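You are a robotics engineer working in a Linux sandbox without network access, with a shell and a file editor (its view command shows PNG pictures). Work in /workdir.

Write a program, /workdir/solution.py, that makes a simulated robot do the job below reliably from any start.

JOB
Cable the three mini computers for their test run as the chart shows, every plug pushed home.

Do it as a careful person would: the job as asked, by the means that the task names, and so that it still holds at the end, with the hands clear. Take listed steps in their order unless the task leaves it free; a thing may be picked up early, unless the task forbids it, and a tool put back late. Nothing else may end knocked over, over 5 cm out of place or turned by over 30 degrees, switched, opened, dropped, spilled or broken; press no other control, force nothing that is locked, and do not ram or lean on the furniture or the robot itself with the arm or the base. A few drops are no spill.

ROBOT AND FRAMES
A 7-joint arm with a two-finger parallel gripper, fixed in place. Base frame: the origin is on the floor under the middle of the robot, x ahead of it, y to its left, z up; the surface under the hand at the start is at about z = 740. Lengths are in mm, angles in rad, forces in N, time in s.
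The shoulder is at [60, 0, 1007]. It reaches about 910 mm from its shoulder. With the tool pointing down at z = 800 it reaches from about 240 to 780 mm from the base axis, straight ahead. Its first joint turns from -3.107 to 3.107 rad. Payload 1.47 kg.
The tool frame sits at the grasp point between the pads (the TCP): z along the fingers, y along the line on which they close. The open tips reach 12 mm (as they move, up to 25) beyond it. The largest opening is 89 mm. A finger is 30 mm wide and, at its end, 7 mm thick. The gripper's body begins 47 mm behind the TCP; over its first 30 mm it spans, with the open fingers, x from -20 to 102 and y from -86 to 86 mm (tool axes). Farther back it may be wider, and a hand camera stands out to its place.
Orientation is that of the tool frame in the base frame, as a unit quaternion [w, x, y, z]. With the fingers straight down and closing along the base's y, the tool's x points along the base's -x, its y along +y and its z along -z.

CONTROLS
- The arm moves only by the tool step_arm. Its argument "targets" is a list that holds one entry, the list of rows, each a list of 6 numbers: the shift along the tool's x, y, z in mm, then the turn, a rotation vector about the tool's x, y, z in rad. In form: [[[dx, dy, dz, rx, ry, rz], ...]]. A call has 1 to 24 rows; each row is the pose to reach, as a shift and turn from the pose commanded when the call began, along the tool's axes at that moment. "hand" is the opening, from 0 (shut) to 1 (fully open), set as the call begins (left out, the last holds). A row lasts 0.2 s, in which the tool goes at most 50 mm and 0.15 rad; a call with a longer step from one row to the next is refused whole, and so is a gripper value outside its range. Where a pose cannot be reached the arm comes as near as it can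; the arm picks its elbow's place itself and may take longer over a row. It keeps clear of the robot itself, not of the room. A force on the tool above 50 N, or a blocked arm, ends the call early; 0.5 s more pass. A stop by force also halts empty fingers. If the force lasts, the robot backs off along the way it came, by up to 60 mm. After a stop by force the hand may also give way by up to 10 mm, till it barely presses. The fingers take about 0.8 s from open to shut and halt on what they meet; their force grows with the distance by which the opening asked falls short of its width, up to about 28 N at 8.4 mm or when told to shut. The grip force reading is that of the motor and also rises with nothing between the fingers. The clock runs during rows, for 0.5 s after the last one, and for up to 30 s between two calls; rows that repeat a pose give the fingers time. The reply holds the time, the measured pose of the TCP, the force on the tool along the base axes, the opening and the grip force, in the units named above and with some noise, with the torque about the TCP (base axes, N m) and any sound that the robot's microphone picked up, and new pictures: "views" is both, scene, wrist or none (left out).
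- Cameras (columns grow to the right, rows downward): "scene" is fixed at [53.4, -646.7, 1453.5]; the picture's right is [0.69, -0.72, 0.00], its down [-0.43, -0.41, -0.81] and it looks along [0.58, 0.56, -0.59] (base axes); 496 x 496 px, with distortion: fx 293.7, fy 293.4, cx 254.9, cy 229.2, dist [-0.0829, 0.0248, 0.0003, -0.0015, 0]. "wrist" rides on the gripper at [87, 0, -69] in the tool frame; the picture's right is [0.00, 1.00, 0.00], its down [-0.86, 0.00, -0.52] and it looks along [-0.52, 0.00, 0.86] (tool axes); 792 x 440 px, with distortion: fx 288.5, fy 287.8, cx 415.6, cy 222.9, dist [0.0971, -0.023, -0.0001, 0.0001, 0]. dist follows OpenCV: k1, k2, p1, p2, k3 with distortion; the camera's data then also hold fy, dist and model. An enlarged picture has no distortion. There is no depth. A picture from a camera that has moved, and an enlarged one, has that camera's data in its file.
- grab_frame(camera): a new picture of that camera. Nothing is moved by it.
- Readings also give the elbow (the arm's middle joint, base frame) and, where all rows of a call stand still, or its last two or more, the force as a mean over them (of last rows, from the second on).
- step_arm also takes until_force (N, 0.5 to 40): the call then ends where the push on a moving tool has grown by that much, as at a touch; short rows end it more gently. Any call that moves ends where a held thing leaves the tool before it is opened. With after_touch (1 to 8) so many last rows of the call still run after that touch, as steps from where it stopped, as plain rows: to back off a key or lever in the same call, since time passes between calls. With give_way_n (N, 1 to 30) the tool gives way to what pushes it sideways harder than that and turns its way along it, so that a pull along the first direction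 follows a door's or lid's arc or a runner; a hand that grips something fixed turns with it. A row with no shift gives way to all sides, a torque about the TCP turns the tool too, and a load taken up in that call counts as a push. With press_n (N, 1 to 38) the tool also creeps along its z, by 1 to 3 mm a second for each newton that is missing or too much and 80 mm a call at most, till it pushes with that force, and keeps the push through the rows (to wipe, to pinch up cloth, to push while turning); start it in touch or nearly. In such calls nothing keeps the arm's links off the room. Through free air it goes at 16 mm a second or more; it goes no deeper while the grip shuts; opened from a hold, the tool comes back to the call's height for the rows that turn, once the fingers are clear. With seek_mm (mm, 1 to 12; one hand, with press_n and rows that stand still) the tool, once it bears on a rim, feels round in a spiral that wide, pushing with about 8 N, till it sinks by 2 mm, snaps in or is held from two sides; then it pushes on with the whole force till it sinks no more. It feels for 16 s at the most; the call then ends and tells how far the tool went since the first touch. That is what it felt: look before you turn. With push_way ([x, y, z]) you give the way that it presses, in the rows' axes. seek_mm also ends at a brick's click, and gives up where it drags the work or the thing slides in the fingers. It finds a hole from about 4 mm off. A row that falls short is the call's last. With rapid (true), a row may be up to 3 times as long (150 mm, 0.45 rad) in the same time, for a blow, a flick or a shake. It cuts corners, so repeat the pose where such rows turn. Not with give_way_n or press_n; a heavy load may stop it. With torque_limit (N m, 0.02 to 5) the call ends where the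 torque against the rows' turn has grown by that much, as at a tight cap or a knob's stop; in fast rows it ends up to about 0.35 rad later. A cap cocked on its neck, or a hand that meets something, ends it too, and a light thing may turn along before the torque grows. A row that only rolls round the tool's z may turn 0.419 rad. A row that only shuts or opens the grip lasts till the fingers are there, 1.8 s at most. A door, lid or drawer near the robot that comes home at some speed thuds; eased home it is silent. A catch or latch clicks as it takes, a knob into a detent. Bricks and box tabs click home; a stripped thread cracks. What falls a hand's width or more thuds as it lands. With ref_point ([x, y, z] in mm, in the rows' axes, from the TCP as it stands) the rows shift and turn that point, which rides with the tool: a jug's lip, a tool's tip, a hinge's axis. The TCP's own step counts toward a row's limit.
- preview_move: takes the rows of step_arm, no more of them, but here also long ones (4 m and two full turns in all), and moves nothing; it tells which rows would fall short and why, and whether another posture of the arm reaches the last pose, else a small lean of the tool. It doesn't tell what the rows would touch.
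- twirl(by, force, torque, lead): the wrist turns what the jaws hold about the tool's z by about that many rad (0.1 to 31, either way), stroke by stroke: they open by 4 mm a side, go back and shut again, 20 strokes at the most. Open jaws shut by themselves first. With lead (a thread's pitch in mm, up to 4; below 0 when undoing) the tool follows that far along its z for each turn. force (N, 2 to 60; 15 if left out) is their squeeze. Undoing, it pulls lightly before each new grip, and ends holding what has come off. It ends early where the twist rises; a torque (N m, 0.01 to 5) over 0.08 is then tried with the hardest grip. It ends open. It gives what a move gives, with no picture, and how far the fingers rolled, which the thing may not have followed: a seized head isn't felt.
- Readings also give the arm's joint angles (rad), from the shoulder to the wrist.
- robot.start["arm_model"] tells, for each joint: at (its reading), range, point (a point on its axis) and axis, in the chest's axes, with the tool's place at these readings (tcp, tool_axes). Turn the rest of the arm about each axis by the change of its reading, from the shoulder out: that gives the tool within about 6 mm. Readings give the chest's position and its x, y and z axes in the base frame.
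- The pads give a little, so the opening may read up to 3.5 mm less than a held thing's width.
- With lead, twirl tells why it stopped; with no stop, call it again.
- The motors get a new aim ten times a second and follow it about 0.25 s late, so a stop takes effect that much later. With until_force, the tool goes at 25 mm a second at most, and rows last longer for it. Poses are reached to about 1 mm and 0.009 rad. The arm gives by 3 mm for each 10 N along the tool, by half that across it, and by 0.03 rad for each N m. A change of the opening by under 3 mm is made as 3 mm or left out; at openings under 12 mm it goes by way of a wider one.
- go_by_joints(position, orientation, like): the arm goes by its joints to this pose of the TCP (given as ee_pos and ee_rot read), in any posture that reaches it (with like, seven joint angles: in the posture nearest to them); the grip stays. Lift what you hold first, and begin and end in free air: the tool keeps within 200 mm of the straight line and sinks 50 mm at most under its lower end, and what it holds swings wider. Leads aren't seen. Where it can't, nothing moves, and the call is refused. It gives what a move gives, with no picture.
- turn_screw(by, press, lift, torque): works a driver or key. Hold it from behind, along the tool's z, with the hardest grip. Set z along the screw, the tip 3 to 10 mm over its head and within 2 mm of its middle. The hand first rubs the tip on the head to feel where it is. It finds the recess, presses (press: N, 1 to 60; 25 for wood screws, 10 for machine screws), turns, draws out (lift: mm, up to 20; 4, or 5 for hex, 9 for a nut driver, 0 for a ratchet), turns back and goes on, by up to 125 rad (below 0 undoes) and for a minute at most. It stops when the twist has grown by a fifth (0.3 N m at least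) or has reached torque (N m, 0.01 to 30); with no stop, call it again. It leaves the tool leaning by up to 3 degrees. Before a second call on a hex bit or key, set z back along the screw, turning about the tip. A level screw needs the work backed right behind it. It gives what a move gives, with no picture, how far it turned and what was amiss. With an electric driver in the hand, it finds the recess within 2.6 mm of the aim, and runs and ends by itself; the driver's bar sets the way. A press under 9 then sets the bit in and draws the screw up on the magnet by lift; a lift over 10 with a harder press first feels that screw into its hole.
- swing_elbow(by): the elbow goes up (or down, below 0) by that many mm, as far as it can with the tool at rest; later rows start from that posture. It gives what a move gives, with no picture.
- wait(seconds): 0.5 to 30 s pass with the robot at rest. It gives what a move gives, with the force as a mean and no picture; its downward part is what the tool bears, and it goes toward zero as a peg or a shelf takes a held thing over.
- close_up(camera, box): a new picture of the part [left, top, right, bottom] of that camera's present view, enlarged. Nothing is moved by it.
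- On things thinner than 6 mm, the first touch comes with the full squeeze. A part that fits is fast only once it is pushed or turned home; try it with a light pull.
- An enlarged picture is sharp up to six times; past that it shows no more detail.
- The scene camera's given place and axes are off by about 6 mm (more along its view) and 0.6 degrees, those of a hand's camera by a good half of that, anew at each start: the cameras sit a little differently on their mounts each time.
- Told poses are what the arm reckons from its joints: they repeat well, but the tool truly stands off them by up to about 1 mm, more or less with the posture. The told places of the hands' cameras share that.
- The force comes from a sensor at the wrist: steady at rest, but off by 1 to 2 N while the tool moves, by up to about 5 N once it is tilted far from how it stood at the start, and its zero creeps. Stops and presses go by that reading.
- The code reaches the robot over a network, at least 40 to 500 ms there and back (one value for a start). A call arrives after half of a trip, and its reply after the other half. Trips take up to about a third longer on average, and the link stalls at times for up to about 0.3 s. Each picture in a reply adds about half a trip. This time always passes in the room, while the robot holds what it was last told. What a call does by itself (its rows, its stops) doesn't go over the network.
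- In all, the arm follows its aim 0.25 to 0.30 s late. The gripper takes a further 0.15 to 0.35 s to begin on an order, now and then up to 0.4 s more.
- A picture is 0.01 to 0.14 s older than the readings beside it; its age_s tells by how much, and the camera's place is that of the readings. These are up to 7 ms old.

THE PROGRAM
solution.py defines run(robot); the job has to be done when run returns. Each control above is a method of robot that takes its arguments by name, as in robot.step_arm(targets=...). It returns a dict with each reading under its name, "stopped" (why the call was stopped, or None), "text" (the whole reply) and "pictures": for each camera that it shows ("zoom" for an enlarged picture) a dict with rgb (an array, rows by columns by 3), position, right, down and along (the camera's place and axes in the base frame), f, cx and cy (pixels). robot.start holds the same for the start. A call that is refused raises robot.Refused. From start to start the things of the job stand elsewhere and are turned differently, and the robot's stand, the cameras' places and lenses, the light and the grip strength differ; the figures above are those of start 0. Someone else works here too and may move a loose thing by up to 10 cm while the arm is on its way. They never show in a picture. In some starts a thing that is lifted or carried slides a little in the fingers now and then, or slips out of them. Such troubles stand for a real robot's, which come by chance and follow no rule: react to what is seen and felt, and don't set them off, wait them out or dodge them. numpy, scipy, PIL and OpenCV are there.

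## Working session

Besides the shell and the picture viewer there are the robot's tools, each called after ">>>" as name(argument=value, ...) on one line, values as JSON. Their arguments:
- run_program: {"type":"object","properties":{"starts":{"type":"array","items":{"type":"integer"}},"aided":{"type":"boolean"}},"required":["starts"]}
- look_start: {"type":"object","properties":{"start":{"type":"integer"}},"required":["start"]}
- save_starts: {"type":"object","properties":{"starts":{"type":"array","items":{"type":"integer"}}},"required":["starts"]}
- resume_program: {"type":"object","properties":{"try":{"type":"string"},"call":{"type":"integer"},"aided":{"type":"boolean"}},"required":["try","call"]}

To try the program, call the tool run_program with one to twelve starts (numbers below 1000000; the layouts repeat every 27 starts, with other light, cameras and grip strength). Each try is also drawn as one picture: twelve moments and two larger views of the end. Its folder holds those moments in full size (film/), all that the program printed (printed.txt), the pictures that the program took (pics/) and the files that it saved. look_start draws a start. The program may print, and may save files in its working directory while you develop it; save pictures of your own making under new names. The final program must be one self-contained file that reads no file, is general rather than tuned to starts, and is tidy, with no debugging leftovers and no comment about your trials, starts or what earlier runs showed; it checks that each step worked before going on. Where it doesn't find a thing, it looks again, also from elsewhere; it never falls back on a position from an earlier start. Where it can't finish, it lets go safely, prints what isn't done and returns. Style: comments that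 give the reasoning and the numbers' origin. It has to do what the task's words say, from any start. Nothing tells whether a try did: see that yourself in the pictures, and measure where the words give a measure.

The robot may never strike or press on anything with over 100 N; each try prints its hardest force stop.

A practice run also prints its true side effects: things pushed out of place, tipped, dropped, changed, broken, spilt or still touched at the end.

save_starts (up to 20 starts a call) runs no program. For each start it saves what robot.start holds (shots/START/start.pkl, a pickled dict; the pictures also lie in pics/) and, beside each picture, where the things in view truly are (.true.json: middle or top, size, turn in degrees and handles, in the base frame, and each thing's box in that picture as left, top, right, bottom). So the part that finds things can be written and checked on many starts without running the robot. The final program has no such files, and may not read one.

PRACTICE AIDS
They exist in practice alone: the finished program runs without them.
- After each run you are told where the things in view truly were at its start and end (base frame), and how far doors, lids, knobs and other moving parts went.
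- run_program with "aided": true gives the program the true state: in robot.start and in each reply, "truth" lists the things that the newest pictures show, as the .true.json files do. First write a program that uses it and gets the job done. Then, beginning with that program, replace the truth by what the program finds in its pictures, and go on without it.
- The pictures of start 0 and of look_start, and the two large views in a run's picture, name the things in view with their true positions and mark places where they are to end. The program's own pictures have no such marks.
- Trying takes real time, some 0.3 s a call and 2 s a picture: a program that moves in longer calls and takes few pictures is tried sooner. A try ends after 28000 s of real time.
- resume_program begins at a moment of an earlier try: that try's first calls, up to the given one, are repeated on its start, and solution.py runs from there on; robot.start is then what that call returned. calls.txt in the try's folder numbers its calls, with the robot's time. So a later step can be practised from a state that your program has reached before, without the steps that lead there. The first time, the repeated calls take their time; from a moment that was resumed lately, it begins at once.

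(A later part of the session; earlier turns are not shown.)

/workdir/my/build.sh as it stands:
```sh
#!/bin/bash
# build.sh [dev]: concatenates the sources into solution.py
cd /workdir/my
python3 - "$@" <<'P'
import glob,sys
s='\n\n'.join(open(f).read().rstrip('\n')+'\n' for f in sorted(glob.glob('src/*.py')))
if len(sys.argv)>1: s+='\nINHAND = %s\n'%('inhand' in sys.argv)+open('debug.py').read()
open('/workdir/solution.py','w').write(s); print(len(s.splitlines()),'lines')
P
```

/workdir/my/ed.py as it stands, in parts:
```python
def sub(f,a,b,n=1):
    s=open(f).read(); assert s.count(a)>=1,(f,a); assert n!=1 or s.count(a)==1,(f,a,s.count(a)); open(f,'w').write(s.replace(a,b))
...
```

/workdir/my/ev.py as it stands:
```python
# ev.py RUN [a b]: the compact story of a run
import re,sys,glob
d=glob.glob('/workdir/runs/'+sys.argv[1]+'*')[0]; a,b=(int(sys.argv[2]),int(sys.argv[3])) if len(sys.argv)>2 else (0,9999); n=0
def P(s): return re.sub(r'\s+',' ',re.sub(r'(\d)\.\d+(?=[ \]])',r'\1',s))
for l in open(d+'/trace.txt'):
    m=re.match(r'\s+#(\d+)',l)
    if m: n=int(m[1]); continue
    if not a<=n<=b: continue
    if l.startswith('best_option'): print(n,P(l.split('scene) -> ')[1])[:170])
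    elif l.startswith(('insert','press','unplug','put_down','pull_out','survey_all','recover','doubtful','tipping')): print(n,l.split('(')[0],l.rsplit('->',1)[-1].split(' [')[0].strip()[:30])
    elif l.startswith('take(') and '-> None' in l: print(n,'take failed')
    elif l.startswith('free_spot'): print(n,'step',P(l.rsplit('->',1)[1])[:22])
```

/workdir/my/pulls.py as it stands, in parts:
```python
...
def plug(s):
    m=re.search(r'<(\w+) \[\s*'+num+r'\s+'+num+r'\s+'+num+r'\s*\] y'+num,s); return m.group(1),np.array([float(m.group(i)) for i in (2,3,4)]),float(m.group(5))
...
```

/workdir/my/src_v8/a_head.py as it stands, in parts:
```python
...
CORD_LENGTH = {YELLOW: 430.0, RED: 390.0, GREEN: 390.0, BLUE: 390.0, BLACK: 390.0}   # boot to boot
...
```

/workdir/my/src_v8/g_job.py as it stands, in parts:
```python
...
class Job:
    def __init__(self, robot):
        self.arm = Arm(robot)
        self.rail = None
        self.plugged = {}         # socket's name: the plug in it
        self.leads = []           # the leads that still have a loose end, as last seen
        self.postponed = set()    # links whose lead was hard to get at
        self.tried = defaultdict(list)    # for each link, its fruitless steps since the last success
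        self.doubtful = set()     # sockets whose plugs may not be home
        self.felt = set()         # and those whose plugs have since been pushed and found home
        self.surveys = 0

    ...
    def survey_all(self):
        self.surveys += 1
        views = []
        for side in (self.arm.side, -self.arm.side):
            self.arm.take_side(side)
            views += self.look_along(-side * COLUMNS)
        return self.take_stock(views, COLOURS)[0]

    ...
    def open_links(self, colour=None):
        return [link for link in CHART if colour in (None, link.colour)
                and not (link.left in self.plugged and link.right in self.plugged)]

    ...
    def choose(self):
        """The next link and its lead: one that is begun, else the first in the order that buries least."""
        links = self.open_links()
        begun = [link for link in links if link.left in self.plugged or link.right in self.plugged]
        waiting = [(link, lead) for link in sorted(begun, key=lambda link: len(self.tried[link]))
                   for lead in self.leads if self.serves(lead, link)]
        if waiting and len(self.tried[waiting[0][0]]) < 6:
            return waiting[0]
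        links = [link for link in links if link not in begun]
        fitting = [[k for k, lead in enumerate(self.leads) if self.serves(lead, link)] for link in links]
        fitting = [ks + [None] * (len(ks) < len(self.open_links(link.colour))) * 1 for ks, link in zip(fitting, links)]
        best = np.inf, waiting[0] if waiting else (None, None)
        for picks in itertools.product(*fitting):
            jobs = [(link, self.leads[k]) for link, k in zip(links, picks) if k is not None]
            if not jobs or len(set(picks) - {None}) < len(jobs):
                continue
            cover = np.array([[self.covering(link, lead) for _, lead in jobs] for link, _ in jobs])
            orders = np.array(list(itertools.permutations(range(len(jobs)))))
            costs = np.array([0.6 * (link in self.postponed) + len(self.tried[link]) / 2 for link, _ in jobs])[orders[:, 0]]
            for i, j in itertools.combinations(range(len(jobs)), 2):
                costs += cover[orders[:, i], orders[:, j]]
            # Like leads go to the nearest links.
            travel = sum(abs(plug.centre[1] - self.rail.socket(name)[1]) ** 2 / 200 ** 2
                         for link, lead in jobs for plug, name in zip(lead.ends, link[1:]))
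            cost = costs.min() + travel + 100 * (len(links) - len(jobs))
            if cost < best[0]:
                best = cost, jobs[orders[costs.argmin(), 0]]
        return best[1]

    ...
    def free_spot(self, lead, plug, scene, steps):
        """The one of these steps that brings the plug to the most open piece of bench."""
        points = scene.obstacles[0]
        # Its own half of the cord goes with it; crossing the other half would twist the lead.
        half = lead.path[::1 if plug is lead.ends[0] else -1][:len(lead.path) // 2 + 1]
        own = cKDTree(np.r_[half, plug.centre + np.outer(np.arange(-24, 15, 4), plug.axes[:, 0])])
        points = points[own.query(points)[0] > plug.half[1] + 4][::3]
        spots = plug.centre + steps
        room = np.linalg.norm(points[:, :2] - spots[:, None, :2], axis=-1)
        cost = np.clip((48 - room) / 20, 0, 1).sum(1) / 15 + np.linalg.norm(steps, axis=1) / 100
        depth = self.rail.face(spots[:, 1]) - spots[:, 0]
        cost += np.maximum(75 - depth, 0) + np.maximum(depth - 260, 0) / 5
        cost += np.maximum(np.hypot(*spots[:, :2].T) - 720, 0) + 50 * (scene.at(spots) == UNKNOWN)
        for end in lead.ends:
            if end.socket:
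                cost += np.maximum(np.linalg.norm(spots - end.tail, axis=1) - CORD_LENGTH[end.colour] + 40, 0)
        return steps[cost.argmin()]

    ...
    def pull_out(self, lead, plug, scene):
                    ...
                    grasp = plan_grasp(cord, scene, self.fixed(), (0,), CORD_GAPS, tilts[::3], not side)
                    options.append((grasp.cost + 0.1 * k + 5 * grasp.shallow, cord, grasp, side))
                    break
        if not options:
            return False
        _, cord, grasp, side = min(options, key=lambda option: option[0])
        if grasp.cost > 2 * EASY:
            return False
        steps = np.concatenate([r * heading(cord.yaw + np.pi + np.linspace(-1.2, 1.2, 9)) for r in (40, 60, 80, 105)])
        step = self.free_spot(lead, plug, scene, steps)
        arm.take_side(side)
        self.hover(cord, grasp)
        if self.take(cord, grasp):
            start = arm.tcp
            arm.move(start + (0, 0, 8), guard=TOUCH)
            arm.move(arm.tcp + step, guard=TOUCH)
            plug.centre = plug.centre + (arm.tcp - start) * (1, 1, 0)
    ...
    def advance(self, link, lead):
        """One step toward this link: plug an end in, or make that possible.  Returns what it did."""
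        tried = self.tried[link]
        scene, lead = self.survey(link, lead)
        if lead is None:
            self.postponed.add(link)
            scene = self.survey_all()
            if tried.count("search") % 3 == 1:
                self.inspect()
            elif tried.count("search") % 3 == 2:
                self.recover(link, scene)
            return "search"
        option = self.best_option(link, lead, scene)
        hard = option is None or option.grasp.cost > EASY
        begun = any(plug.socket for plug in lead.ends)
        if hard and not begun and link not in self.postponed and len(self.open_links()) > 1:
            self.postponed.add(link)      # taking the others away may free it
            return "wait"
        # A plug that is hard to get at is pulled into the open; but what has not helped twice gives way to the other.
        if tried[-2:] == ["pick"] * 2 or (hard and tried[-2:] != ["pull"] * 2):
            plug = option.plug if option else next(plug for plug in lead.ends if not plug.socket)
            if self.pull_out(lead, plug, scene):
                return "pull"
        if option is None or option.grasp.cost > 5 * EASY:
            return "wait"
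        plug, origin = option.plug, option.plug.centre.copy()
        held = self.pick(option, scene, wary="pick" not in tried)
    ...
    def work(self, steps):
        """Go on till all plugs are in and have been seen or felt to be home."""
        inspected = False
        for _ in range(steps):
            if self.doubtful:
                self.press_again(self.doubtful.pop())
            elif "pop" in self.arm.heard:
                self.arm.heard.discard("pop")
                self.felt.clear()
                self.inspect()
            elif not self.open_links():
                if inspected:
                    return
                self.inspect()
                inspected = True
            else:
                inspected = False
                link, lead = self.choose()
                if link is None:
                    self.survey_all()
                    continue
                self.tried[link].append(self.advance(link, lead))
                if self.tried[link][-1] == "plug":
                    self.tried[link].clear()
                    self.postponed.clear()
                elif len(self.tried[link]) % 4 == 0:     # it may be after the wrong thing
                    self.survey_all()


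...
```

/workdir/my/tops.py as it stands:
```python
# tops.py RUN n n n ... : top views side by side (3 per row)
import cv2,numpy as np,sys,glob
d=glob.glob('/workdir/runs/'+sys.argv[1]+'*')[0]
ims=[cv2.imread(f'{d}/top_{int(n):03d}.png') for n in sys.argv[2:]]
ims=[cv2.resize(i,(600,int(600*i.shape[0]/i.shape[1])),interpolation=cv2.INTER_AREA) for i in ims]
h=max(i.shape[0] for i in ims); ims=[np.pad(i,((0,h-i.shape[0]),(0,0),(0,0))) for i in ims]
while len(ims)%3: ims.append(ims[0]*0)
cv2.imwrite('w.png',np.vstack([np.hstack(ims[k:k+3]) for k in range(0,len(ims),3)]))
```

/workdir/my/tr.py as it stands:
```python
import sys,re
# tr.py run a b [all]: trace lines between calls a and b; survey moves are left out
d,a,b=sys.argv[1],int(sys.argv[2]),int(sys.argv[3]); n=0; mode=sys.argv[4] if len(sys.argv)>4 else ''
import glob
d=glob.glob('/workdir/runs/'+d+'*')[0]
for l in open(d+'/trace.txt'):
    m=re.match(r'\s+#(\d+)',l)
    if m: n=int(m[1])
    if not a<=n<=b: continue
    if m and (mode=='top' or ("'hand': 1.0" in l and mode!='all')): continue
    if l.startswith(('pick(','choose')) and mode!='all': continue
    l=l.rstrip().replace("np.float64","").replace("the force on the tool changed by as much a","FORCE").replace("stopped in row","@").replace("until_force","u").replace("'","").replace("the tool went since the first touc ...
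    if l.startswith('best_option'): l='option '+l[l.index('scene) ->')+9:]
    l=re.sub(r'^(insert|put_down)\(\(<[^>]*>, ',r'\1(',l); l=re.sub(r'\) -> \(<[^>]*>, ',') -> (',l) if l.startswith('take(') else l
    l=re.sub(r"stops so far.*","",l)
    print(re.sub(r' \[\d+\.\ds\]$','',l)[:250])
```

```bash
cd /workdir/my; cat ed.py; grep -n "postponed" src/*.py debug.py; python3 - <<'P'
exec(open('ed.py').read())
sub(G,"        self.postponed = set()    # links whose lead was hard to get at\n","")
sub(G,"""            costs = np.array([0.6 * (link in self.postponed) + len(self.tried[link]) / 2 for link, _ in jobs])[orders[:, 0]]
""","""            # A lead that has been worked on keeps its turn, but gives it up from the third fruitless step on.
            tries = np.array([len(self.tried[link]) for link, _ in jobs])
            costs = ((tries - 2.5) / 2 * (tries > 0))[orders[:, 0]]
""")
sub(G,"            self.postponed.add(link)\n            scene = self.survey_all()","            scene = self.survey_all()")
sub(G,"""        begun = any(plug.socket for plug in lead.ends)
        if hard and not begun and link not in self.postponed and len(self.open_links()) > 1:
            self.postponed.add(link)      # taking the others away may free it
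            return "wait"
""","")
sub(G,"                    self.postponed.clear()\n","")
sub(G,"""            if end.socket:
                cost += np.maximum(np.linalg.norm(spots - end.tail, axis=1) - CORD_LENGTH[end.colour] + 40, 0)
""","""            if end.socket:      # the cord has to reach, and its spring takes the plug some 50 mm back to the rail
                cost += np.maximum(np.linalg.norm(spots - end.tail, axis=1) - CORD_LENGTH[end.colour] + 40, 0)
                cost += np.maximum(75 + 50 - depth, 0) / 10
""")
sub(G,"for r in (40, 60, 80, 105)])","for r in range(40, 121, 20)])")
P
grep -n "postponed" src/*.py debug.py; cat debug.py | head -70
```

```text
def sub(f,a,b,n=1):
    s=open(f).read(); assert s.count(a)>=1,(f,a); assert n!=1 or s.count(a)==1,(f,a,s.count(a)); open(f,'w').write(s.replace(a,b))
def between(f,a,b,new):
    s=open(f).read(); i=s.index(a); j=s.index(b,i) if b else len(s); open(f,'w').write(s[:i]+new+s[j:])
A,B,R,D,E,F,G=['/workdir/my/src/%s.py'%n for n in 'a_head b_view c_rail d_scene e_arm f_grasp g_job'.split()]
src/g_job.py:33:        self.postponed = set()    # links whose lead was hard to get at
src/g_job.py:259:            costs = np.array([0.6 * (link in self.postponed) + len(self.tried[link]) / 2 for link, _ in jobs])[orders[:, 0]]
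src/g_job.py:581:            self.postponed.add(link)
src/g_job.py:591:        if hard and not begun and link not in self.postponed and len(self.open_links()) > 1:
src/g_job.py:592:            self.postponed.add(link)      # taking the others away may free it
src/g_job.py:635:                    self.postponed.clear()


# ================================================================ development only
import pickle, time, traceback
np.set_printoptions(suppress=True, precision=2, linewidth=200)
_PAL = np.array([(90,90,90),(235,235,235),(0,200,230),(40,40,220),(40,170,40),(220,90,30),(0,0,0)], np.uint8)
_NAMES = '? bench yellow red green blue black'.split()
class _Tap:
    def __init__(s, robot):
        s.r = robot; s.start = robot.start; s.Refused = robot.Refused; s.n = 0
        s.f = open('log.pkl', 'wb'); s.t = open('trace.txt', 'w'); s.dump('start', {}, robot.start); s.depth = 0; s.clock = 0
    def dump(s, name, kw, r):
        r = dict(r); r['pictures'] = {k: dict(p, rgb=cv2.imencode('.png', np.ascontiguousarray(p['rgb']), [cv2.IMWRITE_PNG_COMPRESSION, 1])[1]) for k, p in r.get('pictures', {}).items()}
        pickle.dump((name, kw, r), s.f); s.f.flush()
    def say(s, *a):
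        print(*a, file=s.t, flush=True)
    def __getattr__(s, name):
        def call(**kw):
            r = getattr(s.r, name)(**kw); s.n += 1; s.dump(name, kw, r)
            if 'seek_mm' in kw: _event('seek')
            s.snaps = getattr(s, '__dict__').get('snaps', 0) + ('snap' in r.get('text', '').partition('heard')[2][:30])
            if 'pop' in r.get('text', '').partition('heard')[2][:30]: _event('POP')
            if 'ee_pos' in r:
                s.clock = r['clock']
                extra = [l[:70] for l in r['text'].splitlines() if l.startswith(('heard', 'the tool went', 'stops so'))]
                s.say('      #%d %.0fs' % (s.n, r['clock']), name[:4], {k: (round(v, 2) if isinstance(v, float) else v) for k, v in kw.items() if k in ('hand', 'until_force', 'seek_mm', 'press_n')},
                      r['ee_pos'], 'F', r['force'], 'op', r['opening'], 'j', r['joint angles'][0], r['joint angles'][6], 'REACH' * ('out of reach' in r['text']), (r['stopped'] or '')[:60], *extra)
            return r
        return call
def _topview(sc, k=2):
    c = sc.cells; occ = np.zeros(c.shape, bool); occ[tuple(np.rint((sc.obstacles[0] - sc.origin) / sc.CELL).astype(int).T)] = True
    top = c.shape[2] - 1 - occ[..., ::-1].argmax(-1)
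    lab = np.where(occ.any(-1), np.take_along_axis(c, top[..., None], -1)[..., 0], np.where(sc.well_seen, 1, 0))
    im = _PAL[lab].astype(float); h = np.where(occ.any(-1), top, 0)[..., None] / 30.
    im = (im * (1 - h) + h * np.array([255, 0, 255])).astype(np.uint8)
    im = cv2.resize(im[::-1, ::-1], None, fx=k, fy=k, interpolation=cv2.INTER_NEAREST)
    def px(p):
        p = np.asarray(p, float); i = (p[..., :2] - sc.origin[:2]) / sc.CELL[:2]
        return np.stack([(c.shape[1] - 0.5 - i[..., 1]) * k, (c.shape[0] - 0.5 - i[..., 0]) * k], -1).round().astype(np.int32)
    return im, px
def _drawplug(im, px, p, col=(255, 0, 255)):
    c = np.array([(1, 1), (1, -1), (-1, -1), (-1, 1)]) * p.half[:2] @ p.axes[:, :2].T + p.centre
    cv2.polylines(im, [px(c)], True, col, 1); cv2.line(im, tuple(map(int, px(p.centre))), tuple(map(int, px(p.centre + 24 * p.axes[:, 0]))), col, 1)
    cv2.putText(im, '%.2f' % p.score, tuple(map(int, px(p.centre + 32 * p.axes[:, 0]) + [-12, 0])), 0, 0.4, col, 1)
def _show(x):
    if isinstance(x, Plug): return '<%s %s y%.0f p%.0f r%.0f s%.2f %s>' % (_NAMES[x.colour], x.centre.round(1), *np.degrees([x.yaw, x.pitch, x.roll]), x.score, x.socket or 'SIDE' * x.on_side)
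    if isinstance(x, Grasp): return '<grasp c%.1f b%.0f %s t%.2f %s e%s>' % (x.cost, x.back, x.gaps, x.tilt, 'shallow' * x.shallow + 'FLIP' * x.flipped, x.entry[:2].round())
    if isinstance(x, Lead): return 'Lead(%s %s n%d)' % (_show(x.ends[0]), _show(x.ends[1]), len(x.path))
    if isinstance(x, Link): return x.left + '-' + x.right
    if isinstance(x, Scene): return 'scene'
    if isinstance(x, float): return '%.2f' % x
    if isinstance(x, np.ndarray): return str(x.round(1)) if x.size < 10 else 'array'
    if isinstance(x, (tuple, list)): return '(' + ', '.join(map(_show, x)) + ')' if not (x and isinstance(x[0], View)) else '%d views' % len(x)
    return str(x)[:40]
_TAP = None; _EVENTS = []; _IM = [None]
def _hook(cls, name, after=None):
    f = getattr(cls, name)
    def g(self, *a, **k):
        t = time.process_time(); r = f(self, *a, **k)
        _TAP.say('%s%s -> %s [%.1fs]' % (name, _show(a), _show(r), time.process_time() - t))
        if after: after(self, a, r)
        return r
    setattr(cls, name, g)
def _stock(job, a, r):
    sc, found = r; im, px = _topview(sc, 2 if len(a) > 2 else 1.5)
    for lead in found:
        cv2.polylines(im, [px(lead.path)], False, (255, 255, 0), 1)
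        for p in lead.ends: _drawplug(im, px, p)
    name = 'top_%03d.png' % _TAP.n; cv2.putText(im, name[:-4], (4, 14), 0, 0.5, (0, 255, 255), 1); cv2.imwrite(name, im); _IM[0] = im, px, name
def _drawgrasp(job, thing, g):
```

```bash
cd /workdir/my; ./build.sh dev; python3 -m pyflakes /workdir/solution.py 2>/dev/null | head
```

```text
1655 lines
```

>>> run_program(starts=[112,139,89,65,66,68,69,70])

```text
start 112: the program ran to its end; ended at 3212 s after 1369 calls; force stops 0; side effects: none; picture: runs/024_start112/film.png
truly, at the start (base frame, mm): yellow video lead middle [402.0, 275.0, 743.0]; yellow video plug middle [522.0, 321.0, 746.0], turned -78.0 degrees; yellow video plug middle [531.0, 280.0, 746.0], turned -78.0 degrees; red network lead middle [320.0, 95.0, 743.0]; red network plug middle [418.0, 165.0, 746.0], turned -64.0 degrees; red network plug middle [436.0, 128.0, 746.0], turned -64.0 degrees; green network lead middle [407.0, -5.0, 748.0]; green network plug middle [503.0, 68.0, 747.0], turned -62.0 degrees; green network plug middle [523.0, 30.0, 746.0], turned -62.0 degrees; blue network lead middle [404.0, -37.0, 746.0]; blue network plug middle [525.0, -26.0, 747.0], turned -94.0 degrees; blue network plug middle [519.0, -54.0, 747.0], turned -87.0 degrees; black power lead middle [394.0, -61.0, 746.0]; black power plug middle [503.0, -110.0, 746.0], turned -124.0 degrees; black power plug middle [478.0, -145.0, 746.0], turned -125.0 degrees; black power lead middle [462.0, -282.0, 743.0]
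truly, at the end (base frame, mm): yellow video lead middle [535.0, 141.0, 774.0]; yellow video plug middle [614.0, 324.0, 788.0], turned -86.0 degrees; yellow video plug middle [614.0, -40.0, 787.0], turned -94.0 degrees; red network lead middle [508.0, 178.0, 762.0]; red network plug middle [617.0, 249.0, 788.0], turned -91.0 degrees; red network plug middle [617.0, 121.0, 787.0], turned -90.0 degrees; green network lead middle [535.0, 104.0, 770.0]; green network plug middle [617.0, 212.0, 788.0], turned -89.0 degrees; green network plug middle [617.0, -6.0, 788.0], turned -91.0 degrees; blue network lead middle [566.0, 27.0, 785.0]; blue network plug middle [617.0, -132.0, 788.0], turned -92.0 degrees; blue network plug middle [610.0, 174.0, 788.0], turned -83.0 degrees; black power lead middle [540.0, 83.0, 779.0]; black power plug middle [579.0, -24.0, 752.0], turned -162.0 degrees; black power lead middle [505.0, -272.0, 772.0]; black power plug middle [615.0, -205.0, 787.0], turned -89.0 degrees
Not done: GREEN 12V to HUB B
calls 1369 clock 3212.2 press_again@178 take-fail@193 pull_out@193 pull_out@212 press_again@301 pull_out@473 survey_all@543 survey_all@582 doubt:HUB C@593 press_again@613 survey_all@649 pull_out@662 recover@662 survey_all@695 survey_all@710 survey_all@746 doubt:GREEN VIDEO,MONITOR VIDEO@757 press_again@778 press_again@799 survey_all@832 pull_out@832 recover@832 survey_all@865 survey_all@898 doubt:HUB A@909 survey_all@924 press_again@943 survey_all@979 pull_out@992 recover@992 survey_all@1028 survey_all@1064 doubt:RED 12V@1075 press_again@1094 survey_all@1127 pull_out@1127 recover@1127 survey_all@1142 pull_out@1170 survey_all@1203 survey_all@1236 doubt:GREEN NET@1247 press_again@1265 survey_all@1301 take-fail@1313 pull_out@1313 recover@1313 survey_all@1328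 survey_all@1361 END snaps=11@1361 black:A6322,C208,C7

start 139: the program ran to its end; ended at 2770 s after 1159 calls; force stops 0; side effects: none; picture: runs/024_start139/film.png
truly, at the start (base frame, mm): yellow video lead middle [402.0, 275.0, 743.0]; yellow video plug middle [522.0, 321.0, 746.0], turned -78.0 degrees; yellow video plug middle [531.0, 280.0, 746.0], turned -78.0 degrees; red network lead middle [320.0, 94.0, 743.0]; red network plug middle [418.0, 165.0, 746.0], turned -64.0 degrees; red network plug middle [436.0, 127.0, 746.0], turned -64.0 degrees; green network lead middle [407.0, -5.0, 748.0]; green network plug middle [503.0, 68.0, 747.0], turned -62.0 degrees; green network plug middle [523.0, 30.0, 746.0], turned -62.0 degrees; blue network lead middle [404.0, -37.0, 746.0]; blue network plug middle [525.0, -26.0, 747.0], turned -94.0 degrees; blue network plug middle [519.0, -54.0, 747.0], turned -87.0 degrees; black power lead middle [394.0, -61.0, 746.0]; black power plug middle [503.0, -110.0, 746.0], turned -124.0 degrees; black power plug middle [478.0, -145.0, 746.0], turned -125.0 degrees; black power lead middle [462.0, -283.0, 743.0]
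truly, at the end (base frame, mm): yellow video lead middle [541.0, 141.0, 776.0]; yellow video plug middle [615.0, 324.0, 788.0], turned -87.0 degrees; yellow video plug middle [615.0, -41.0, 788.0], turned -92.0 degrees; red network lead middle [507.0, 181.0, 761.0]; red network plug middle [617.0, 248.0, 788.0], turned -91.0 degrees; red network plug middle [617.0, 121.0, 788.0], turned -91.0 degrees; green network lead middle [533.0, 76.0, 771.0]; green network plug middle [617.0, 212.0, 788.0], turned -89.0 degrees; green network plug middle [617.0, -5.0, 788.0], turned -92.0 degrees; blue network lead middle [543.0, 22.0, 773.0]; blue network plug middle [617.0, 175.0, 788.0], turned -88.0 degrees; blue network plug middle [617.0, -132.0, 788.0], turned -92.0 degrees; black power lead middle [500.0, 4.0, 772.0]; black power plug middle [615.0, 48.0, 788.0], turned -87.0 degrees; black power plug middle [369.0, -53.0, 749.0], turned 135.0 degrees; black power lead middle [505.0, -260.0, 766.0]
Not done: RED 12V to HUB A
calls 1159 clock 2769.8 take-fail@176 pull_out@176 take-fail@191 pull_out@191 take-fail@241 pull_out@241 seek@261 insert-fail@264 tip@264 put_down@272 pull_out@429 flip@497 insert-fail@498 put_down@504 take-fail@536 flip@536 pick-fail@536 pull_out@570 flip@600 insert-fail@601 put_down@607 survey_all@625 take-fail@657 flip@657 pick-fail@657 pull_out@691 take-fail@735 pull_out@735 take-fail@750 pull_out@750 pull_out@772 survey_all@787 take-fail@833 flip@833 pick-fail@833 flip@854 insert-fail@855 put_down@861 survey_all@879 pull_out@899 flip@920 insert-fail@921 put_down@927 flip@945 insert-fail@946 put_down@952 pull_out@974 survey_all@989 flip@1004 insert-fail@1005 put_down@1011 flip@1029 insert-fail@1030 put_down@1036 pull_out@1058 flip@1076 insert-fail@1077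 put_down@1083 survey_all@1101 flip@1119 insert-fail@1120 put_down@1126 pull_out@1148 END snaps=13@1148 black:A1265,C4,C6

start 89: the program ran to its end; ended at 1252 s after 583 calls; force stops 0; side effects: none; picture: runs/024_start89/film.png
truly, at the start (base frame, mm): yellow video lead middle [496.0, 338.0, 744.0]; yellow video plug middle [616.0, 389.0, 746.0], turned -75.0 degrees; yellow video plug middle [622.0, 350.0, 746.0], turned -79.0 degrees; red network lead middle [492.0, 269.0, 744.0]; red network plug middle [609.0, 255.0, 746.0], turned -107.0 degrees; red network plug middle [603.0, 216.0, 746.0], turned -106.0 degrees; green network lead middle [498.0, 57.0, 743.0]; green network plug middle [598.0, 126.0, 746.0], turned -65.0 degrees; green network plug middle [615.0, 88.0, 746.0], turned -65.0 degrees; blue network lead middle [479.0, -34.0, 743.0]; blue network plug middle [592.0, 10.0, 746.0], turned -78.0 degrees; blue network plug middle [600.0, -31.0, 746.0], turned -78.0 degrees; black power lead middle [510.0, -173.0, 743.0]; black power plug middle [602.0, -96.0, 746.0], turned -60.0 degrees; black power plug middle [623.0, -133.0, 746.0], turned -60.0 degrees; black power lead middle [496.0, -254.0, 743.0]
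truly, at the end (base frame, mm): yellow video lead middle [612.0, 193.0, 786.0]; yellow video plug middle [665.0, 9.0, 788.0], turned -93.0 degrees; red network lead middle [580.0, 196.0, 770.0]; red network plug middle [667.0, 297.0, 788.0], turned -88.0 degrees; red network plug middle [667.0, 171.0, 788.0], turned -90.0 degrees; green network lead middle [564.0, 153.0, 763.0]; green network plug middle [667.0, 262.0, 788.0], turned -89.0 degrees; green network plug middle [667.0, 44.0, 788.0], turned -91.0 degrees; blue network lead middle [586.0, 72.0, 771.0]; blue network plug middle [667.0, 226.0, 788.0], turned -89.0 degrees; blue network plug middle [667.0, -82.0, 788.0], turned -92.0 degrees; black power lead middle [587.0, -58.0, 778.0]; black power plug middle [665.0, 99.0, 788.0], turned -90.0 degrees; black power plug middle [665.0, -214.0, 788.0], turned -90.0 degrees; black power lead middle [565.0, -138.0, 766.0]; black power plug middle [665.0, -28.0, 788.0], turned -90.0 degrees
calls 583 clock 1252.1 take-fail@237 pull_out@237 take-fail@252 pull_out@252 pull_out@279 survey_all@294 insert-fail@344 put_down@346 pull_out@491 doubt:HUB A,MONITOR VIDEO@533 press_again@552 press_again@572 END snaps=14@572 black:A6,B5,C5

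start 65: the program ran to its end; ended at 2717 s after 1202 calls; force stops 0; side effects: none; picture: runs/024_start65/film.png
truly, at the start (base frame, mm): yellow video lead middle [389.0, 256.0, 743.0]; yellow video plug middle [516.0, 229.0, 746.0], turned -111.0 degrees; yellow video plug middle [500.0, 190.0, 746.0], turned -111.0 degrees; red network lead middle [464.0, 153.0, 743.0]; red network plug middle [584.0, 169.0, 746.0], turned -92.0 degrees; red network plug middle [582.0, 127.0, 746.0], turned -92.0 degrees; green network lead middle [407.0, 40.0, 743.0]; green network plug middle [528.0, 35.0, 746.0], turned -103.0 degrees; green network plug middle [519.0, -6.0, 746.0], turned -103.0 degrees; blue network lead middle [412.0, -105.0, 743.0]; blue network plug middle [532.0, -99.0, 746.0], turned -97.0 degrees; blue network plug middle [527.0, -140.0, 746.0], turned -97.0 degrees; black power lead middle [490.0, -157.0, 743.0]; black power plug middle [609.0, -152.0, 746.0], turned -125.0 degrees; black power plug middle [585.0, -186.0, 746.0], turned -125.0 degrees; black power lead middle [444.0, -230.0, 745.0]
truly, at the end (base frame, mm): yellow video lead middle [590.0, 91.0, 778.0]; yellow video plug middle [665.0, 275.0, 788.0], turned -89.0 degrees; yellow video plug middle [665.0, -91.0, 788.0], turned -91.0 degrees; red network lead middle [554.0, 135.0, 764.0]; red network plug middle [667.0, 198.0, 788.0], turned -90.0 degrees; red network plug middle [667.0, 71.0, 788.0], turned -91.0 degrees; green network lead middle [564.0, 54.0, 765.0]; green network plug middle [667.0, 162.0, 788.0], turned -89.0 degrees; green network plug middle [667.0, -55.0, 788.0], turned -91.0 degrees; blue network lead middle [585.0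, -28.0, 776.0]; blue network plug middle [667.0, 126.0, 788.0], turned -89.0 degrees; blue network plug middle [667.0, -182.0, 788.0], turned -91.0 degrees; black power lead middle [583.0, -244.0, 768.0]; black power plug middle [665.0, -128.0, 788.0], turned -90.0 degrees; black power plug middle [665.0, -349.0, 788.0], turned -91.0 degrees; black power lead middle [589.0, -160.0, 777.0]
Not done: BLUE 12V to HUB C
calls 1202 clock 2716.6 flip@331 take-fail@376 pull_out@376 take-fail@410 pull_out@410 take-fail@462 pull_out@462 survey_all@477 take-fail@507 pull_out@507 survey_all@543 pull_out@627 pull_out@646 survey_all@661 survey_all@709 doubt:HUB C,RED 12V,HUB B@720 POP@742 put_down@748 unplug@748 press_again@748 press_again@770 press_again@787 pull_out@833 pull_out@863 survey_all@899 survey_all@935 doubt:HUB B,HUB A@946 survey_all@961 press_again@982 press_again@999 survey_all@1032 pull_out@1045 recover@1045 pull_out@1063 pull_out@1081 survey_all@1114 survey_all@1129 survey_all@1162 doubt:RED 12V@1173 press_again@1194 END snaps=14@1194 black:A5,A61,C720

start 66: the program ran to its end; ended at 1005 s after 465 calls; force stops 0; side effects: none; picture: runs/024_start66/film.png
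truly, at the start (base frame, mm): yellow video lead middle [340.0, 349.0, 743.0]; yellow video plug middle [469.0, 353.0, 746.0], turned -97.0 degrees; yellow video plug middle [464.0, 311.0, 746.0], turned -97.0 degrees; red network lead middle [374.0, 221.0, 743.0]; red network plug middle [494.0, 225.0, 746.0], turned -99.0 degrees; red network plug middle [488.0, 183.0, 746.0], turned -99.0 degrees; green network lead middle [297.0, 144.0, 744.0]; green network plug middle [420.0, 126.0, 746.0], turned -111.0 degrees; green network plug middle [378.0, 45.0, 748.0], turned -133.0 degrees; blue network lead middle [400.0, 75.0, 743.0]; blue network plug middle [517.0, 48.0, 746.0], turned -115.0 degrees; blue network plug middle [501.0, 9.0, 746.0], turned -113.0 degrees; black power lead middle [282.0, -3.0, 743.0]; black power plug middle [400.0, 11.0, 746.0], turned -93.0 degrees; black power plug middle [398.0, -31.0, 746.0], turned -93.0 degrees; black power lead middle [422.0, -135.0, 743.0]
truly, at the end (base frame, mm): yellow video lead middle [490.0, 191.0, 779.0]; yellow video plug middle [565.0, 375.0, 788.0], turned -89.0 degrees; yellow video plug middle [565.0, 8.0, 788.0], turned -91.0 degrees; red network lead middle [454.0, 231.0, 764.0]; red network plug middle [567.0, 298.0, 788.0], turned -89.0 degrees; red network plug middle [567.0, 171.0, 788.0], turned -90.0 degrees; green network lead middle [463.0, 153.0, 767.0]; green network plug middle [567.0, 262.0, 788.0], turned -90.0 degrees; blue network lead middle [486.0, 72.0, 774.0]; blue network plug middle [567.0, 226.0, 788.0], turned -89.0 degrees; blue network plug middle [567.0, -83.0, 788.0], turned -91.0 degrees; black power lead middle [484.0, -56.0, 778.0]; black power plug middle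 [565.0, 99.0, 788.0], turned -90.0 degrees; black power plug middle [565.0, -213.0, 788.0], turned -92.0 degrees; black power lead middle [465.0, -138.0, 766.0]; black power plug middle [565.0, -28.0, 788.0], turned -90.0 degrees
calls 465 clock 1004.5 doubt:RED 12V@436 press_again@454 END snaps=14@454 black:A6,B5,C5

start 68: the program ran to its end; ended at 1319 s after 591 calls; force stops 0; side effects: none; picture: runs/024_start68/film.png
truly, at the start (base frame, mm): yellow video lead middle [512.0, 402.0, 743.0]; yellow video plug middle [634.0, 361.0, 746.0], turned -118.0 degrees; yellow video plug middle [615.0, 324.0, 746.0], turned -118.0 degrees; red network lead middle [513.0, 296.0, 743.0]; red network plug middle [630.0, 266.0, 746.0], turned -115.0 degrees; red network plug middle [612.0, 228.0, 746.0], turned -115.0 degrees; green network lead middle [447.0, 131.0, 743.0]; green network plug middle [568.0, 130.0, 746.0], turned -100.0 degrees; green network plug middle [560.0, 89.0, 746.0], turned -100.0 degrees; blue network lead middle [520.0, -108.0, 744.0]; blue network plug middle [622.0, -44.0, 746.0], turned -69.0 degrees; blue network plug middle [638.0, -83.0, 746.0], turned -70.0 degrees; black power lead middle [443.0, -140.0, 743.0]; black power plug middle [561.0, -127.0, 746.0], turned -92.0 degrees; black power plug middle [559.0, -169.0, 746.0], turned -92.0 degrees; black power lead middle [499.0, -268.0, 745.0]
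truly, at the end (base frame, mm): yellow video lead middle [595.0, 146.0, 780.0]; yellow video plug middle [665.0, 325.0, 788.0], turned -90.0 degrees; yellow video plug middle [665.0, -41.0, 788.0], turned -91.0 degrees; red network lead middle [555.0, 178.0, 763.0]; red network plug middle [667.0, 248.0, 788.0], turned -90.0 degrees; red network plug middle [667.0, 121.0, 788.0], turned -90.0 degrees; green network lead middle [563.0, 103.0, 765.0]; green network plug middle [667.0, 212.0, 788.0], turned -89.0 degrees; green network plug middle [667.0, -5.0, 788.0], turned -91.0 degrees; blue network lead middle [584.0, 22.0, 774.0]; blue network plug middle [667.0, 176.0, 788.0], turned -88.0 degrees; blue network plug middle [667.0, -132.0, 788.0], turned -91.0 degrees; black power lead middle [591.0, -102.0, 778.0]; black power plug middle [665.0, 49.0, 788.0], turned -89.0 degrees; black power plug middle [665.0, -263.0, 788.0], turned -91.0 degrees; black power lead middle [554.0, -271.0, 765.0]
calls 591 clock 1318.8 pull_out@127 flip@200 take-fail@264 pick-fail@264 pull_out@280 flip@382 pull_out@426 press_again@491 doubt:MONITOR VIDEO@560 press_again@580 END snaps=14@580 black:A5,B5,C5

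start 69: the program ran to its end; ended at 2112 s after 866 calls; force stops 0; side effects: none; picture: runs/024_start69/film.png
truly, at the start (base frame, mm): yellow video lead middle [417.0, 254.0, 743.0]; yellow video plug middle [542.0, 286.0, 746.0], turned -85.0 degrees; yellow video plug middle [546.0, 244.0, 746.0], turned -85.0 degrees; red network lead middle [388.0, 112.0, 745.0]; red network plug middle [491.0, 177.0, 747.0], turned -69.0 degrees; red network plug middle [506.0, 136.0, 747.0], turned -66.0 degrees; green network lead middle [506.0, 138.0, 743.0]; green network plug middle [628.0, 137.0, 746.0], turned -99.0 degrees; green network plug middle [618.0, 96.0, 746.0], turned -104.0 degrees; blue network lead middle [485.0, 71.0, 743.0]; blue network plug middle [596.0, 30.0, 746.0], turned -123.0 degrees; blue network plug middle [579.0, -9.0, 746.0], turned -122.0 degrees; black power lead middle [511.0, -164.0, 743.0]; black power plug middle [624.0, -126.0, 746.0], turned -82.0 degrees; black power plug middle [630.0, -168.0, 746.0], turned -82.0 degrees; black power lead middle [482.0, -252.0, 743.0]
truly, at the end (base frame, mm): yellow video lead middle [592.0, 141.0, 776.0]; yellow video plug middle [665.0, 325.0, 788.0], turned -89.0 degrees; yellow video plug middle [665.0, -42.0, 788.0], turned -91.0 degrees; red network lead middle [553.0, 185.0, 767.0]; red network plug middle [667.0, 248.0, 788.0], turned -90.0 degrees; red network plug middle [667.0, 121.0, 788.0], turned -90.0 degrees; green network lead middle [565.0, 107.0, 763.0]; green network plug middle [667.0, 212.0, 788.0], turned -89.0 degrees; green network plug middle [667.0, -6.0, 788.0], turned -91.0 degrees; blue network lead middle [601.0, 24.0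, 765.0]; blue network plug middle [667.0, 176.0, 788.0], turned -89.0 degrees; blue network plug middle [667.0, -133.0, 789.0], turned -89.0 degrees; black power lead middle [585.0, -107.0, 777.0]; black power plug middle [665.0, 49.0, 788.0], turned -89.0 degrees; black power plug middle [665.0, -264.0, 788.0], turned -91.0 degrees; black power lead middle [565.0, -188.0, 766.0]
Not done: BLUE 12V to HUB C
calls 866 clock 2111.4 pull_out@426 take-fail@441 pull_out@441 take-fail@465 pull_out@465 survey_all@480 take-fail@495 pull_out@495 take-fail@519 pull_out@519 take-fail@537 pull_out@537 survey_all@552 pull_out@582 pull_out@591 pull_out@597 survey_all@612 pull_out@621 take-fail@636 pull_out@636 take-fail@654 pull_out@654 survey_all@678 pull_out@687 pull_out@693 take-fail@708 pull_out@708 pull_out@717 survey_all@732 take-fail@750 pull_out@750 take-fail@768 pull_out@768 take-fail@792 pull_out@792 survey_all@807 take-fail@822 pull_out@822 pull_out@855 END snaps=13@855 black:A8,B6,B833

start 70: the program ran to its end; ended at 1029 s after 473 calls; force stops 0; side effects: none; picture: runs/024_start70/film.png
truly, at the start (base frame, mm): yellow video lead middle [478.0, 273.0, 743.0]; yellow video plug middle [582.0, 336.0, 746.0], turned -55.0 degrees; yellow video plug middle [606.0, 302.0, 746.0], turned -55.0 degrees; red network lead middle [381.0, 207.0, 743.0]; red network plug middle [500.0, 227.0, 746.0], turned -90.0 degrees; red network plug middle [500.0, 185.0, 746.0], turned -90.0 degrees; green network lead middle [490.0, 156.0, 743.0]; green network plug middle [613.0, 149.0, 746.0], turned -121.0 degrees; green network plug middle [592.0, 113.0, 746.0], turned -121.0 degrees; blue network lead middle [482.0, 56.0, 743.0]; blue network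 plug middle [600.0, 30.0, 746.0], turned -112.0 degrees; blue network plug middle [584.0, -9.0, 746.0], turned -112.0 degrees; black power lead middle [427.0, -134.0, 743.0]; black power plug middle [539.0, -92.0, 746.0], turned -80.0 degrees; black power plug middle [546.0, -134.0, 746.0], turned -80.0 degrees; black power lead middle [520.0, -239.0, 743.0]
truly, at the end (base frame, mm): yellow video lead middle [591.0, 192.0, 776.0]; yellow video plug middle [665.0, 8.0, 788.0], turned -91.0 degrees; red network lead middle [553.0, 235.0, 767.0]; red network plug middle [667.0, 298.0, 788.0], turned -90.0 degrees; red network plug middle [667.0, 171.0, 788.0], turned -90.0 degrees; green network lead middle [565.0, 147.0, 764.0]; green network plug middle [667.0, 262.0, 788.0], turned -89.0 degrees; green network plug middle [667.0, 45.0, 788.0], turned -92.0 degrees; blue network lead middle [587.0, 72.0, 772.0]; blue network plug middle [667.0, 226.0, 788.0], turned -89.0 degrees; blue network plug middle [667.0, -83.0, 788.0], turned -91.0 degrees; black power lead middle [586.0, -57.0, 777.0]; black power plug middle [665.0, -213.0, 788.0], turned -91.0 degrees; black power lead middle [566.0, -131.0, 766.0]; black power plug middle [665.0, -28.0, 788.0], turned -90.0 degrees; black power plug middle [665.0, -250.0, 788.0], turned -90.0 degrees
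calls 473 clock 1029.0 take-fail@232 pick-fail@232 pull_out@357 pull_out@424 END snaps=14@462 black:A5,B6,C5
```

```bash
cd /workdir/my; python3 ev.py 024_start69 270 540 | cut -c1-150; ls ../runs/024_start69/top_* | tr '\n' ' ' | sed 's#../runs/024_start69/top_##g; s/.png//g'; echo; python3 ev.py 024_start65 270 720 | cut -c1-150; ls ../runs/024_start65/top_* | tr '\n' ' ' | sed 's#../runs/024_start65/top_##g; s/.png//g'
```

```text
275 (0.71, <black [ 631 -167 745] y8 p0 r0 s0 >, HUB A, 1, <grasp c0 b6 (5, 5) t0 e[0. 0.]>) [0.1s] 
291 insert True
306 (2.91, <black [ 628 -127 745] y30 p0 r-0 s0 >, RED 12V, 1, <grasp c2 b6 (5, 5) t0 e[-25. -25.]>) [0.1s] 
326 insert True
335 (0.57, <black [ 596 -286. 745] y-7 p0 r-0 s0 >, HUB B, 1, <grasp c0 b6 (5, 5) t0 e[0. 0.]>) [0.1s] 
351 insert True
360 (2.60, <black [ 637 -223 745] y19 p0 r-0 s0 >, GREEN 12V, 1, <grasp c1 b6 (6, 2) t0 e[ 0. 12.]>) [0.0s] 
380 insert True
389 (1.56, <black [ 642. -399 745] y13 p0 r0 s0 >, HUB C, 1, <grasp c1 b6 (5, 5) t0 e[0. 0.]>) [0.1s] 
407 insert True
416 (23.08, <black [ 658 -349 745] y-21 p0 r0 s0 >, BLUE 12V, 1, <grasp c22 b6 (5, 5) t0 e[ -0. -50.]>) [0.1s] 
416 step  [-109 -49 0. ] [0.0s]
426 pull_out True
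432 None [0.0s] 
432 step  [58 12 0. ] [0.0s] 
441 take failed
441 pull_out True
450 None [0.0s] 
456 None [0.0s] 
456 step  [57 15 0. ] [0.0s] 
465 take failed
465 pull_out True
480 survey_all scene
486 None [0.0s] 
486 step  [43 41 0. ] [0.0s] 
495 take failed
495 pull_out True
504 None [0.0s] 
510 None [0.0s] 
510 step  [54 24 0. ] [0.0s] 
519 take failed
519 pull_out True
528 None [0.0s] 
528 step  [58 11 0. ] [0.0s] 
537 take failed
537 pull_out True
029 035 063 095 126 154 182 212 240 275 300 306 335 360 389 416 432 450 456 480 486 504 510 528 552 558 564 591 597 612 621 627 645 663 678 687 693 699 717 732 741 759 777 783 807 813 831 837 
270 (2.79, <black [ 553 -255 746] y-0 p0 r-0 s0 >, HUB A, 1, <grasp c2 b6 (5, 5) t0 e[-8. -8.]>) [0.1s] 
288 insert True
297 (1.59, <black [ 647 -219 746] y15 p0 r0 s0 >, RED 12V, 1, <grasp c0 b6 (5, 5) t0 e[0. 0.]>) [0.0s] 
313 insert True
322 (2.69, <black [ 565 -373 746] y-76 p-0 r0 s0 >, HUB C, 0, <grasp c0 b6 (5, 5) t0 FLIP e[0. 0.]>) [0.0s] 
339 insert True
363 (8.47, <black [ 616 -437 746] y-76 p-0 r0 s0 >, BLUE 12V, 0, <grasp c6 b18 (2, 6) t0 shallowFLIP e[0. 0.]>) [0.0s] 
363 step  [-69 39 0. ] [0.0s] 
376 take failed
376 pull_out True
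397 (25.66, <black [ 626 -430 746] y-82 p-0 r0 s0 >, BLUE 12V, 0, <grasp c23 b6 (5, 5) t0 FLIP e[-50. 0.]>) [0.0s] 
397 step  [-72 33 0. ] [0.0s] 
410 take failed
410 pull_out True
431 (25.02, <black [ 635 -426 746] y-74 p-0 r0 s0 >, BLUE 12V, 0, <grasp c22 b6 (5, 5) t0 FLIP e[-36. 0.]>) [0.0s] 
449 (24.75, <black [ 635 -426 746] y-75 p-0 r0 s0 >, BLUE 12V, 0, <grasp c22 b6 (5, 5) t0 FLIP e[-36. 0.]>) [0.0s] 
449 step  [-80. 0 0. ] [0.0s] 
462 take failed
462 pull_out True
477 survey_all scene
495 (29.70, <black [ 669 -408 746] y-62 p-0 r0 s0 >, BLUE 12V, 0, <grasp c27 b18 (2, 6) t0 shallowFLIP e[-50. 0.]>) [0.0s] 
495 step  [-114 34 0. ] [0.0s] 
507 take failed
507 pull_out True
543 survey_all scene
552 (4.44, <black [ 585 -187 746] y-35 p0 r0 s0 >, HUB B, 1, <grasp c3 b6 (2.5, 2.5) t0 e[ 17. -17.]>) [0.2s] 
571 insert True
580 (2.82, <black [ 661 -132 747] y11 p3 r-6 s0 >, GREEN 12V, 1, <grasp c2 b6 (2.5, 2.5) t0 e[-12. 0.]>) [0.0s] 
600 insert True
609 (30.16, <black [ 674. -439 746] y-65 p-0 r0 s0 >, BLUE 12V, 0, <grasp c27 b18 (5, 5) t0 shallowFLIP e[-50. 0.]>) [0.0s] 
609 step  [-119 6 0. ] [0.0s] 
627 pull_out True
636 (31.54, <black [ 668 -424 749] y-65 p-11 r-1 s0 >, BLUE 12V, 0, <grasp c29 b18 (5, 5) t0 FLIP e[-35. -35.]>) [0.1s] 
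636 step  [-119 12 0. ] [0.0s] 
646 pull_out True
661 survey_all scene
676 (32.09, <black [ 663 -422 754] y-80 p-0 r1 s0 >, BLUE 12V, 0, <grasp c29 b6 (2.5, 2.5) t0 shallowFLIP e[-50. 0.]>) [0.0s] 
709 survey_all scene
720 doubtful {'HUB C', 'RED 12V', 'HUB B'}
 doubtful {'HUB C', 'RED 12V', 
029 038 066 094 1005 1011 1017 1032 1051 1057 1063 1069 1075 1081 1087 1093 1099 1114 1129 1135 1141 1147 1162 120 153 182 215 242 270 297 322 351 357 363 385 391 397 419 425 431 437 443 449 477 483 489 495 516 522 528 543 552 580 609 636 661 670 676 682 688 694 709 807 833 839 845 872 878 884 899 908 914 920 935 961 
```

```bash
cd /workdir/my; python3 tops.py 024_start69 416 432 456; cp w.png a.png; python3 tops.py 024_start65 322 363 431; python3 -c "
import cv2,numpy as np
cv2.imwrite('w.png',np.vstack([cv2.imread('a.png'),cv2.imread('w.png')]))"; python3 tr.py 024_start69 432 441 all | cut -c1-190 | grep -v "^choose\|^take_stock\|^free\|^pull";  python3 tr.py 024_start65 364 376 all | cut -c1-190 | grep -v "^choose\|^take_stock\|^free\|^pull"; python3 tr.py 024_start65 402 410 all | cut -c1-190 | grep -v "^choose\|^take_stock\|^free\|^pull"
```

```text
#432 968s {hand: 1.0} [557.1, -303.8, 880.6] F [-0.1, 0.1, -0.3] op 88.8 j -0.031 2.423
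option  None
#433 971s {} [556.6, -304.2, 900.5] F [-0.1, 0.2, 0.0] op 88.8 j -0.033 2.423
#434 973s {hand: 1.0} [379.8, -150.0, 1000.9] F [-0.1, 0.2, 0.1] op 88.8 j 0.435 2.957
#435 980s go_b {} [380.2, 80.3, 1000.5] F [-0.1, 0.0, -0.1] op 88.8 j 0.154 -2.929
#436 985s {hand: 1.0} [637.5, -474.7, 852.8] F [0.0, 0.3, -0.2] op 88.8 j -0.541 -2.073
#437 987s {hand: (0.28)} [637.4, -474.8, 853.0] F [-0.1, 0.2, 0.0] op 24.4 j -0.541 -2.073
#438 990s {u: 5.0} [633.8, -487.1, 806.5] F [0.0, 0.0, -0.3] op 24.4 j -0.581 -2.068 REACH
#439 991s {hand: 0.33} [633.8, -487.2, 806.6] F [0.0, 0.2, -0.1] op 29.0 j -0.579 -2.068
#440 993s {u: 5.0} [627.5, -486.9, 845.1] F [0.0, 0.3, -0.2] op 29.0 j -0.579 -2.07
#441 995s {hand: 1.0} [626.8, -486.0, 875.9] F [-0.2, 0.0, 0.0] op 88.4 j -0.613 -2.079
take(<black [ 614.6 -485.5  747.8] y-99 p-0 r0 s0.00 >, <grasp c4.2 b0 (10, 10) t0.24 shallow e[ 17. -17.]>) -> None
#364 796s {} [592.9, -296.5, 899.8] F [-0.1, 0.1, 0.3] op 88.5 j -0.264 2.587
#365 798s {hand: 1.0} [380.2, -149.8, 1000.7] F [0.2, 0.1, 0.4] op 88.5 j -0.054 2.845
#366 805s go_b {} [379.8, 80.2, 1000.4] F [0.0, 0.2, 0.4] op 88.5 j 0.157 -2.93
#367 809s {hand: 1.0} [577.8, -401.9, 850.8] F [-0.1, 0.3, 0.3] op 88.5 j -0.412 -2.473
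#368 811s {hand: (0.28)} [577.9, -401.8, 851.0] F [-0.1, 0.3, 0.3] op 24.9 j -0.412 -2.473
#369 814s {u: 5.0} [577.7, -408.0, 787.6] F [0.0, 0.2, 0.5] op 24.9 j -0.44 -2.484
#370 816s {u: 5.0} [601.9, -382.5, 786.9] F [-2.7, -0.3, 0.1] op 24.3 j -0.394 -2.421
#371 817s {u: 5.0} [602.5, -382.1, 787.5] F [-2.3, -0.3, 0.0] op 24.3 j -0.394 -2.423
#372 819s {u: 4} [604.2, -383.5, 773.5] F [-1.9, -0.4, 1.8] op 24.3 j -0.401 -2.414
#373 820s {hand: 0.0} [604.2, -383.4, 773.0] F [0.0, 0.2, 0.2] op 0.0 j -0.398 -2.41
#374 822s {hand: (0.28)} [603.8, -383.3, 772.8] F [-2.2, 0.9, 0.0] op 23.7 j -0.398 -2.41
#375 826s {u: 5.0} [597.7, -383.7, 845.8] F [-0.1, 0.0, 0.0] op 24.0 j -0.396 -2.403
#376 827s {hand: 1.0} [598.0, -383.7, 876.6] F [0.2, 0.1, 0.6] op 88.5 j -0.401 -2.402
take(<black [ 603.6 -384.4  753.5] y-81 p-0 r0 s0.00 >, <grasp c0.5 b0 (10, 10) t0.08  e[-25. -25.]>) -> None
#402 898s {hand: (0.28)} [618.6, -232.4, 863.9] F [0.0, 0.4, 0.3] op 24.3 j -0.162 -1.93
#403 901s {u: 5.0} [623.9, -254.9, 799.0] F [0.0, 0.3, 0.4] op 24.3 j -0.206 -1.932
#404 904s {u: 5.0} [599.5, -279.1, 799.2] F [2.0, 0.8, 0.5] op 24.3 j -0.253 -1.972
#405 904s {u: 5.0} [598.8, -280.0, 799.2] F [2.0, 0.7, 0.4] op 24.9 j -0.255 -1.972
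#406 906s {u: 4} [599.6, -284.3, 784.5] F [1.7, 0.8, 1.5] op 24.9 j -0.265 -1.979
#407 908s {hand: 0.0} [599.1, -284.0, 784.9] F [1.1, 0.7, 1.1] op 0.0 j -0.265 -1.979
#408 909s {hand: (0.28)} [599.2, -283.8, 785.2] F [2.2, 0.6, 1.4] op 24.3 j -0.258 -1.97
#409 913s {u: 5.0} [593.7, -283.6, 844.8] F [0.2, 0.2, 0.2] op 24.0 j -0.267 -2.009
#410 915s {hand: 1.0} [592.9, -284.5, 874.7] F [0.0, 0.2, 0.3] op 88.8 j -0.271 -2.03
take(<black [ 601.2 -290.5  763.5] y-76 p-0 r0 s0.00 >, <grasp c1.1 b0 (10, 10) t0.32  e[25. 25.]>) -> None
```

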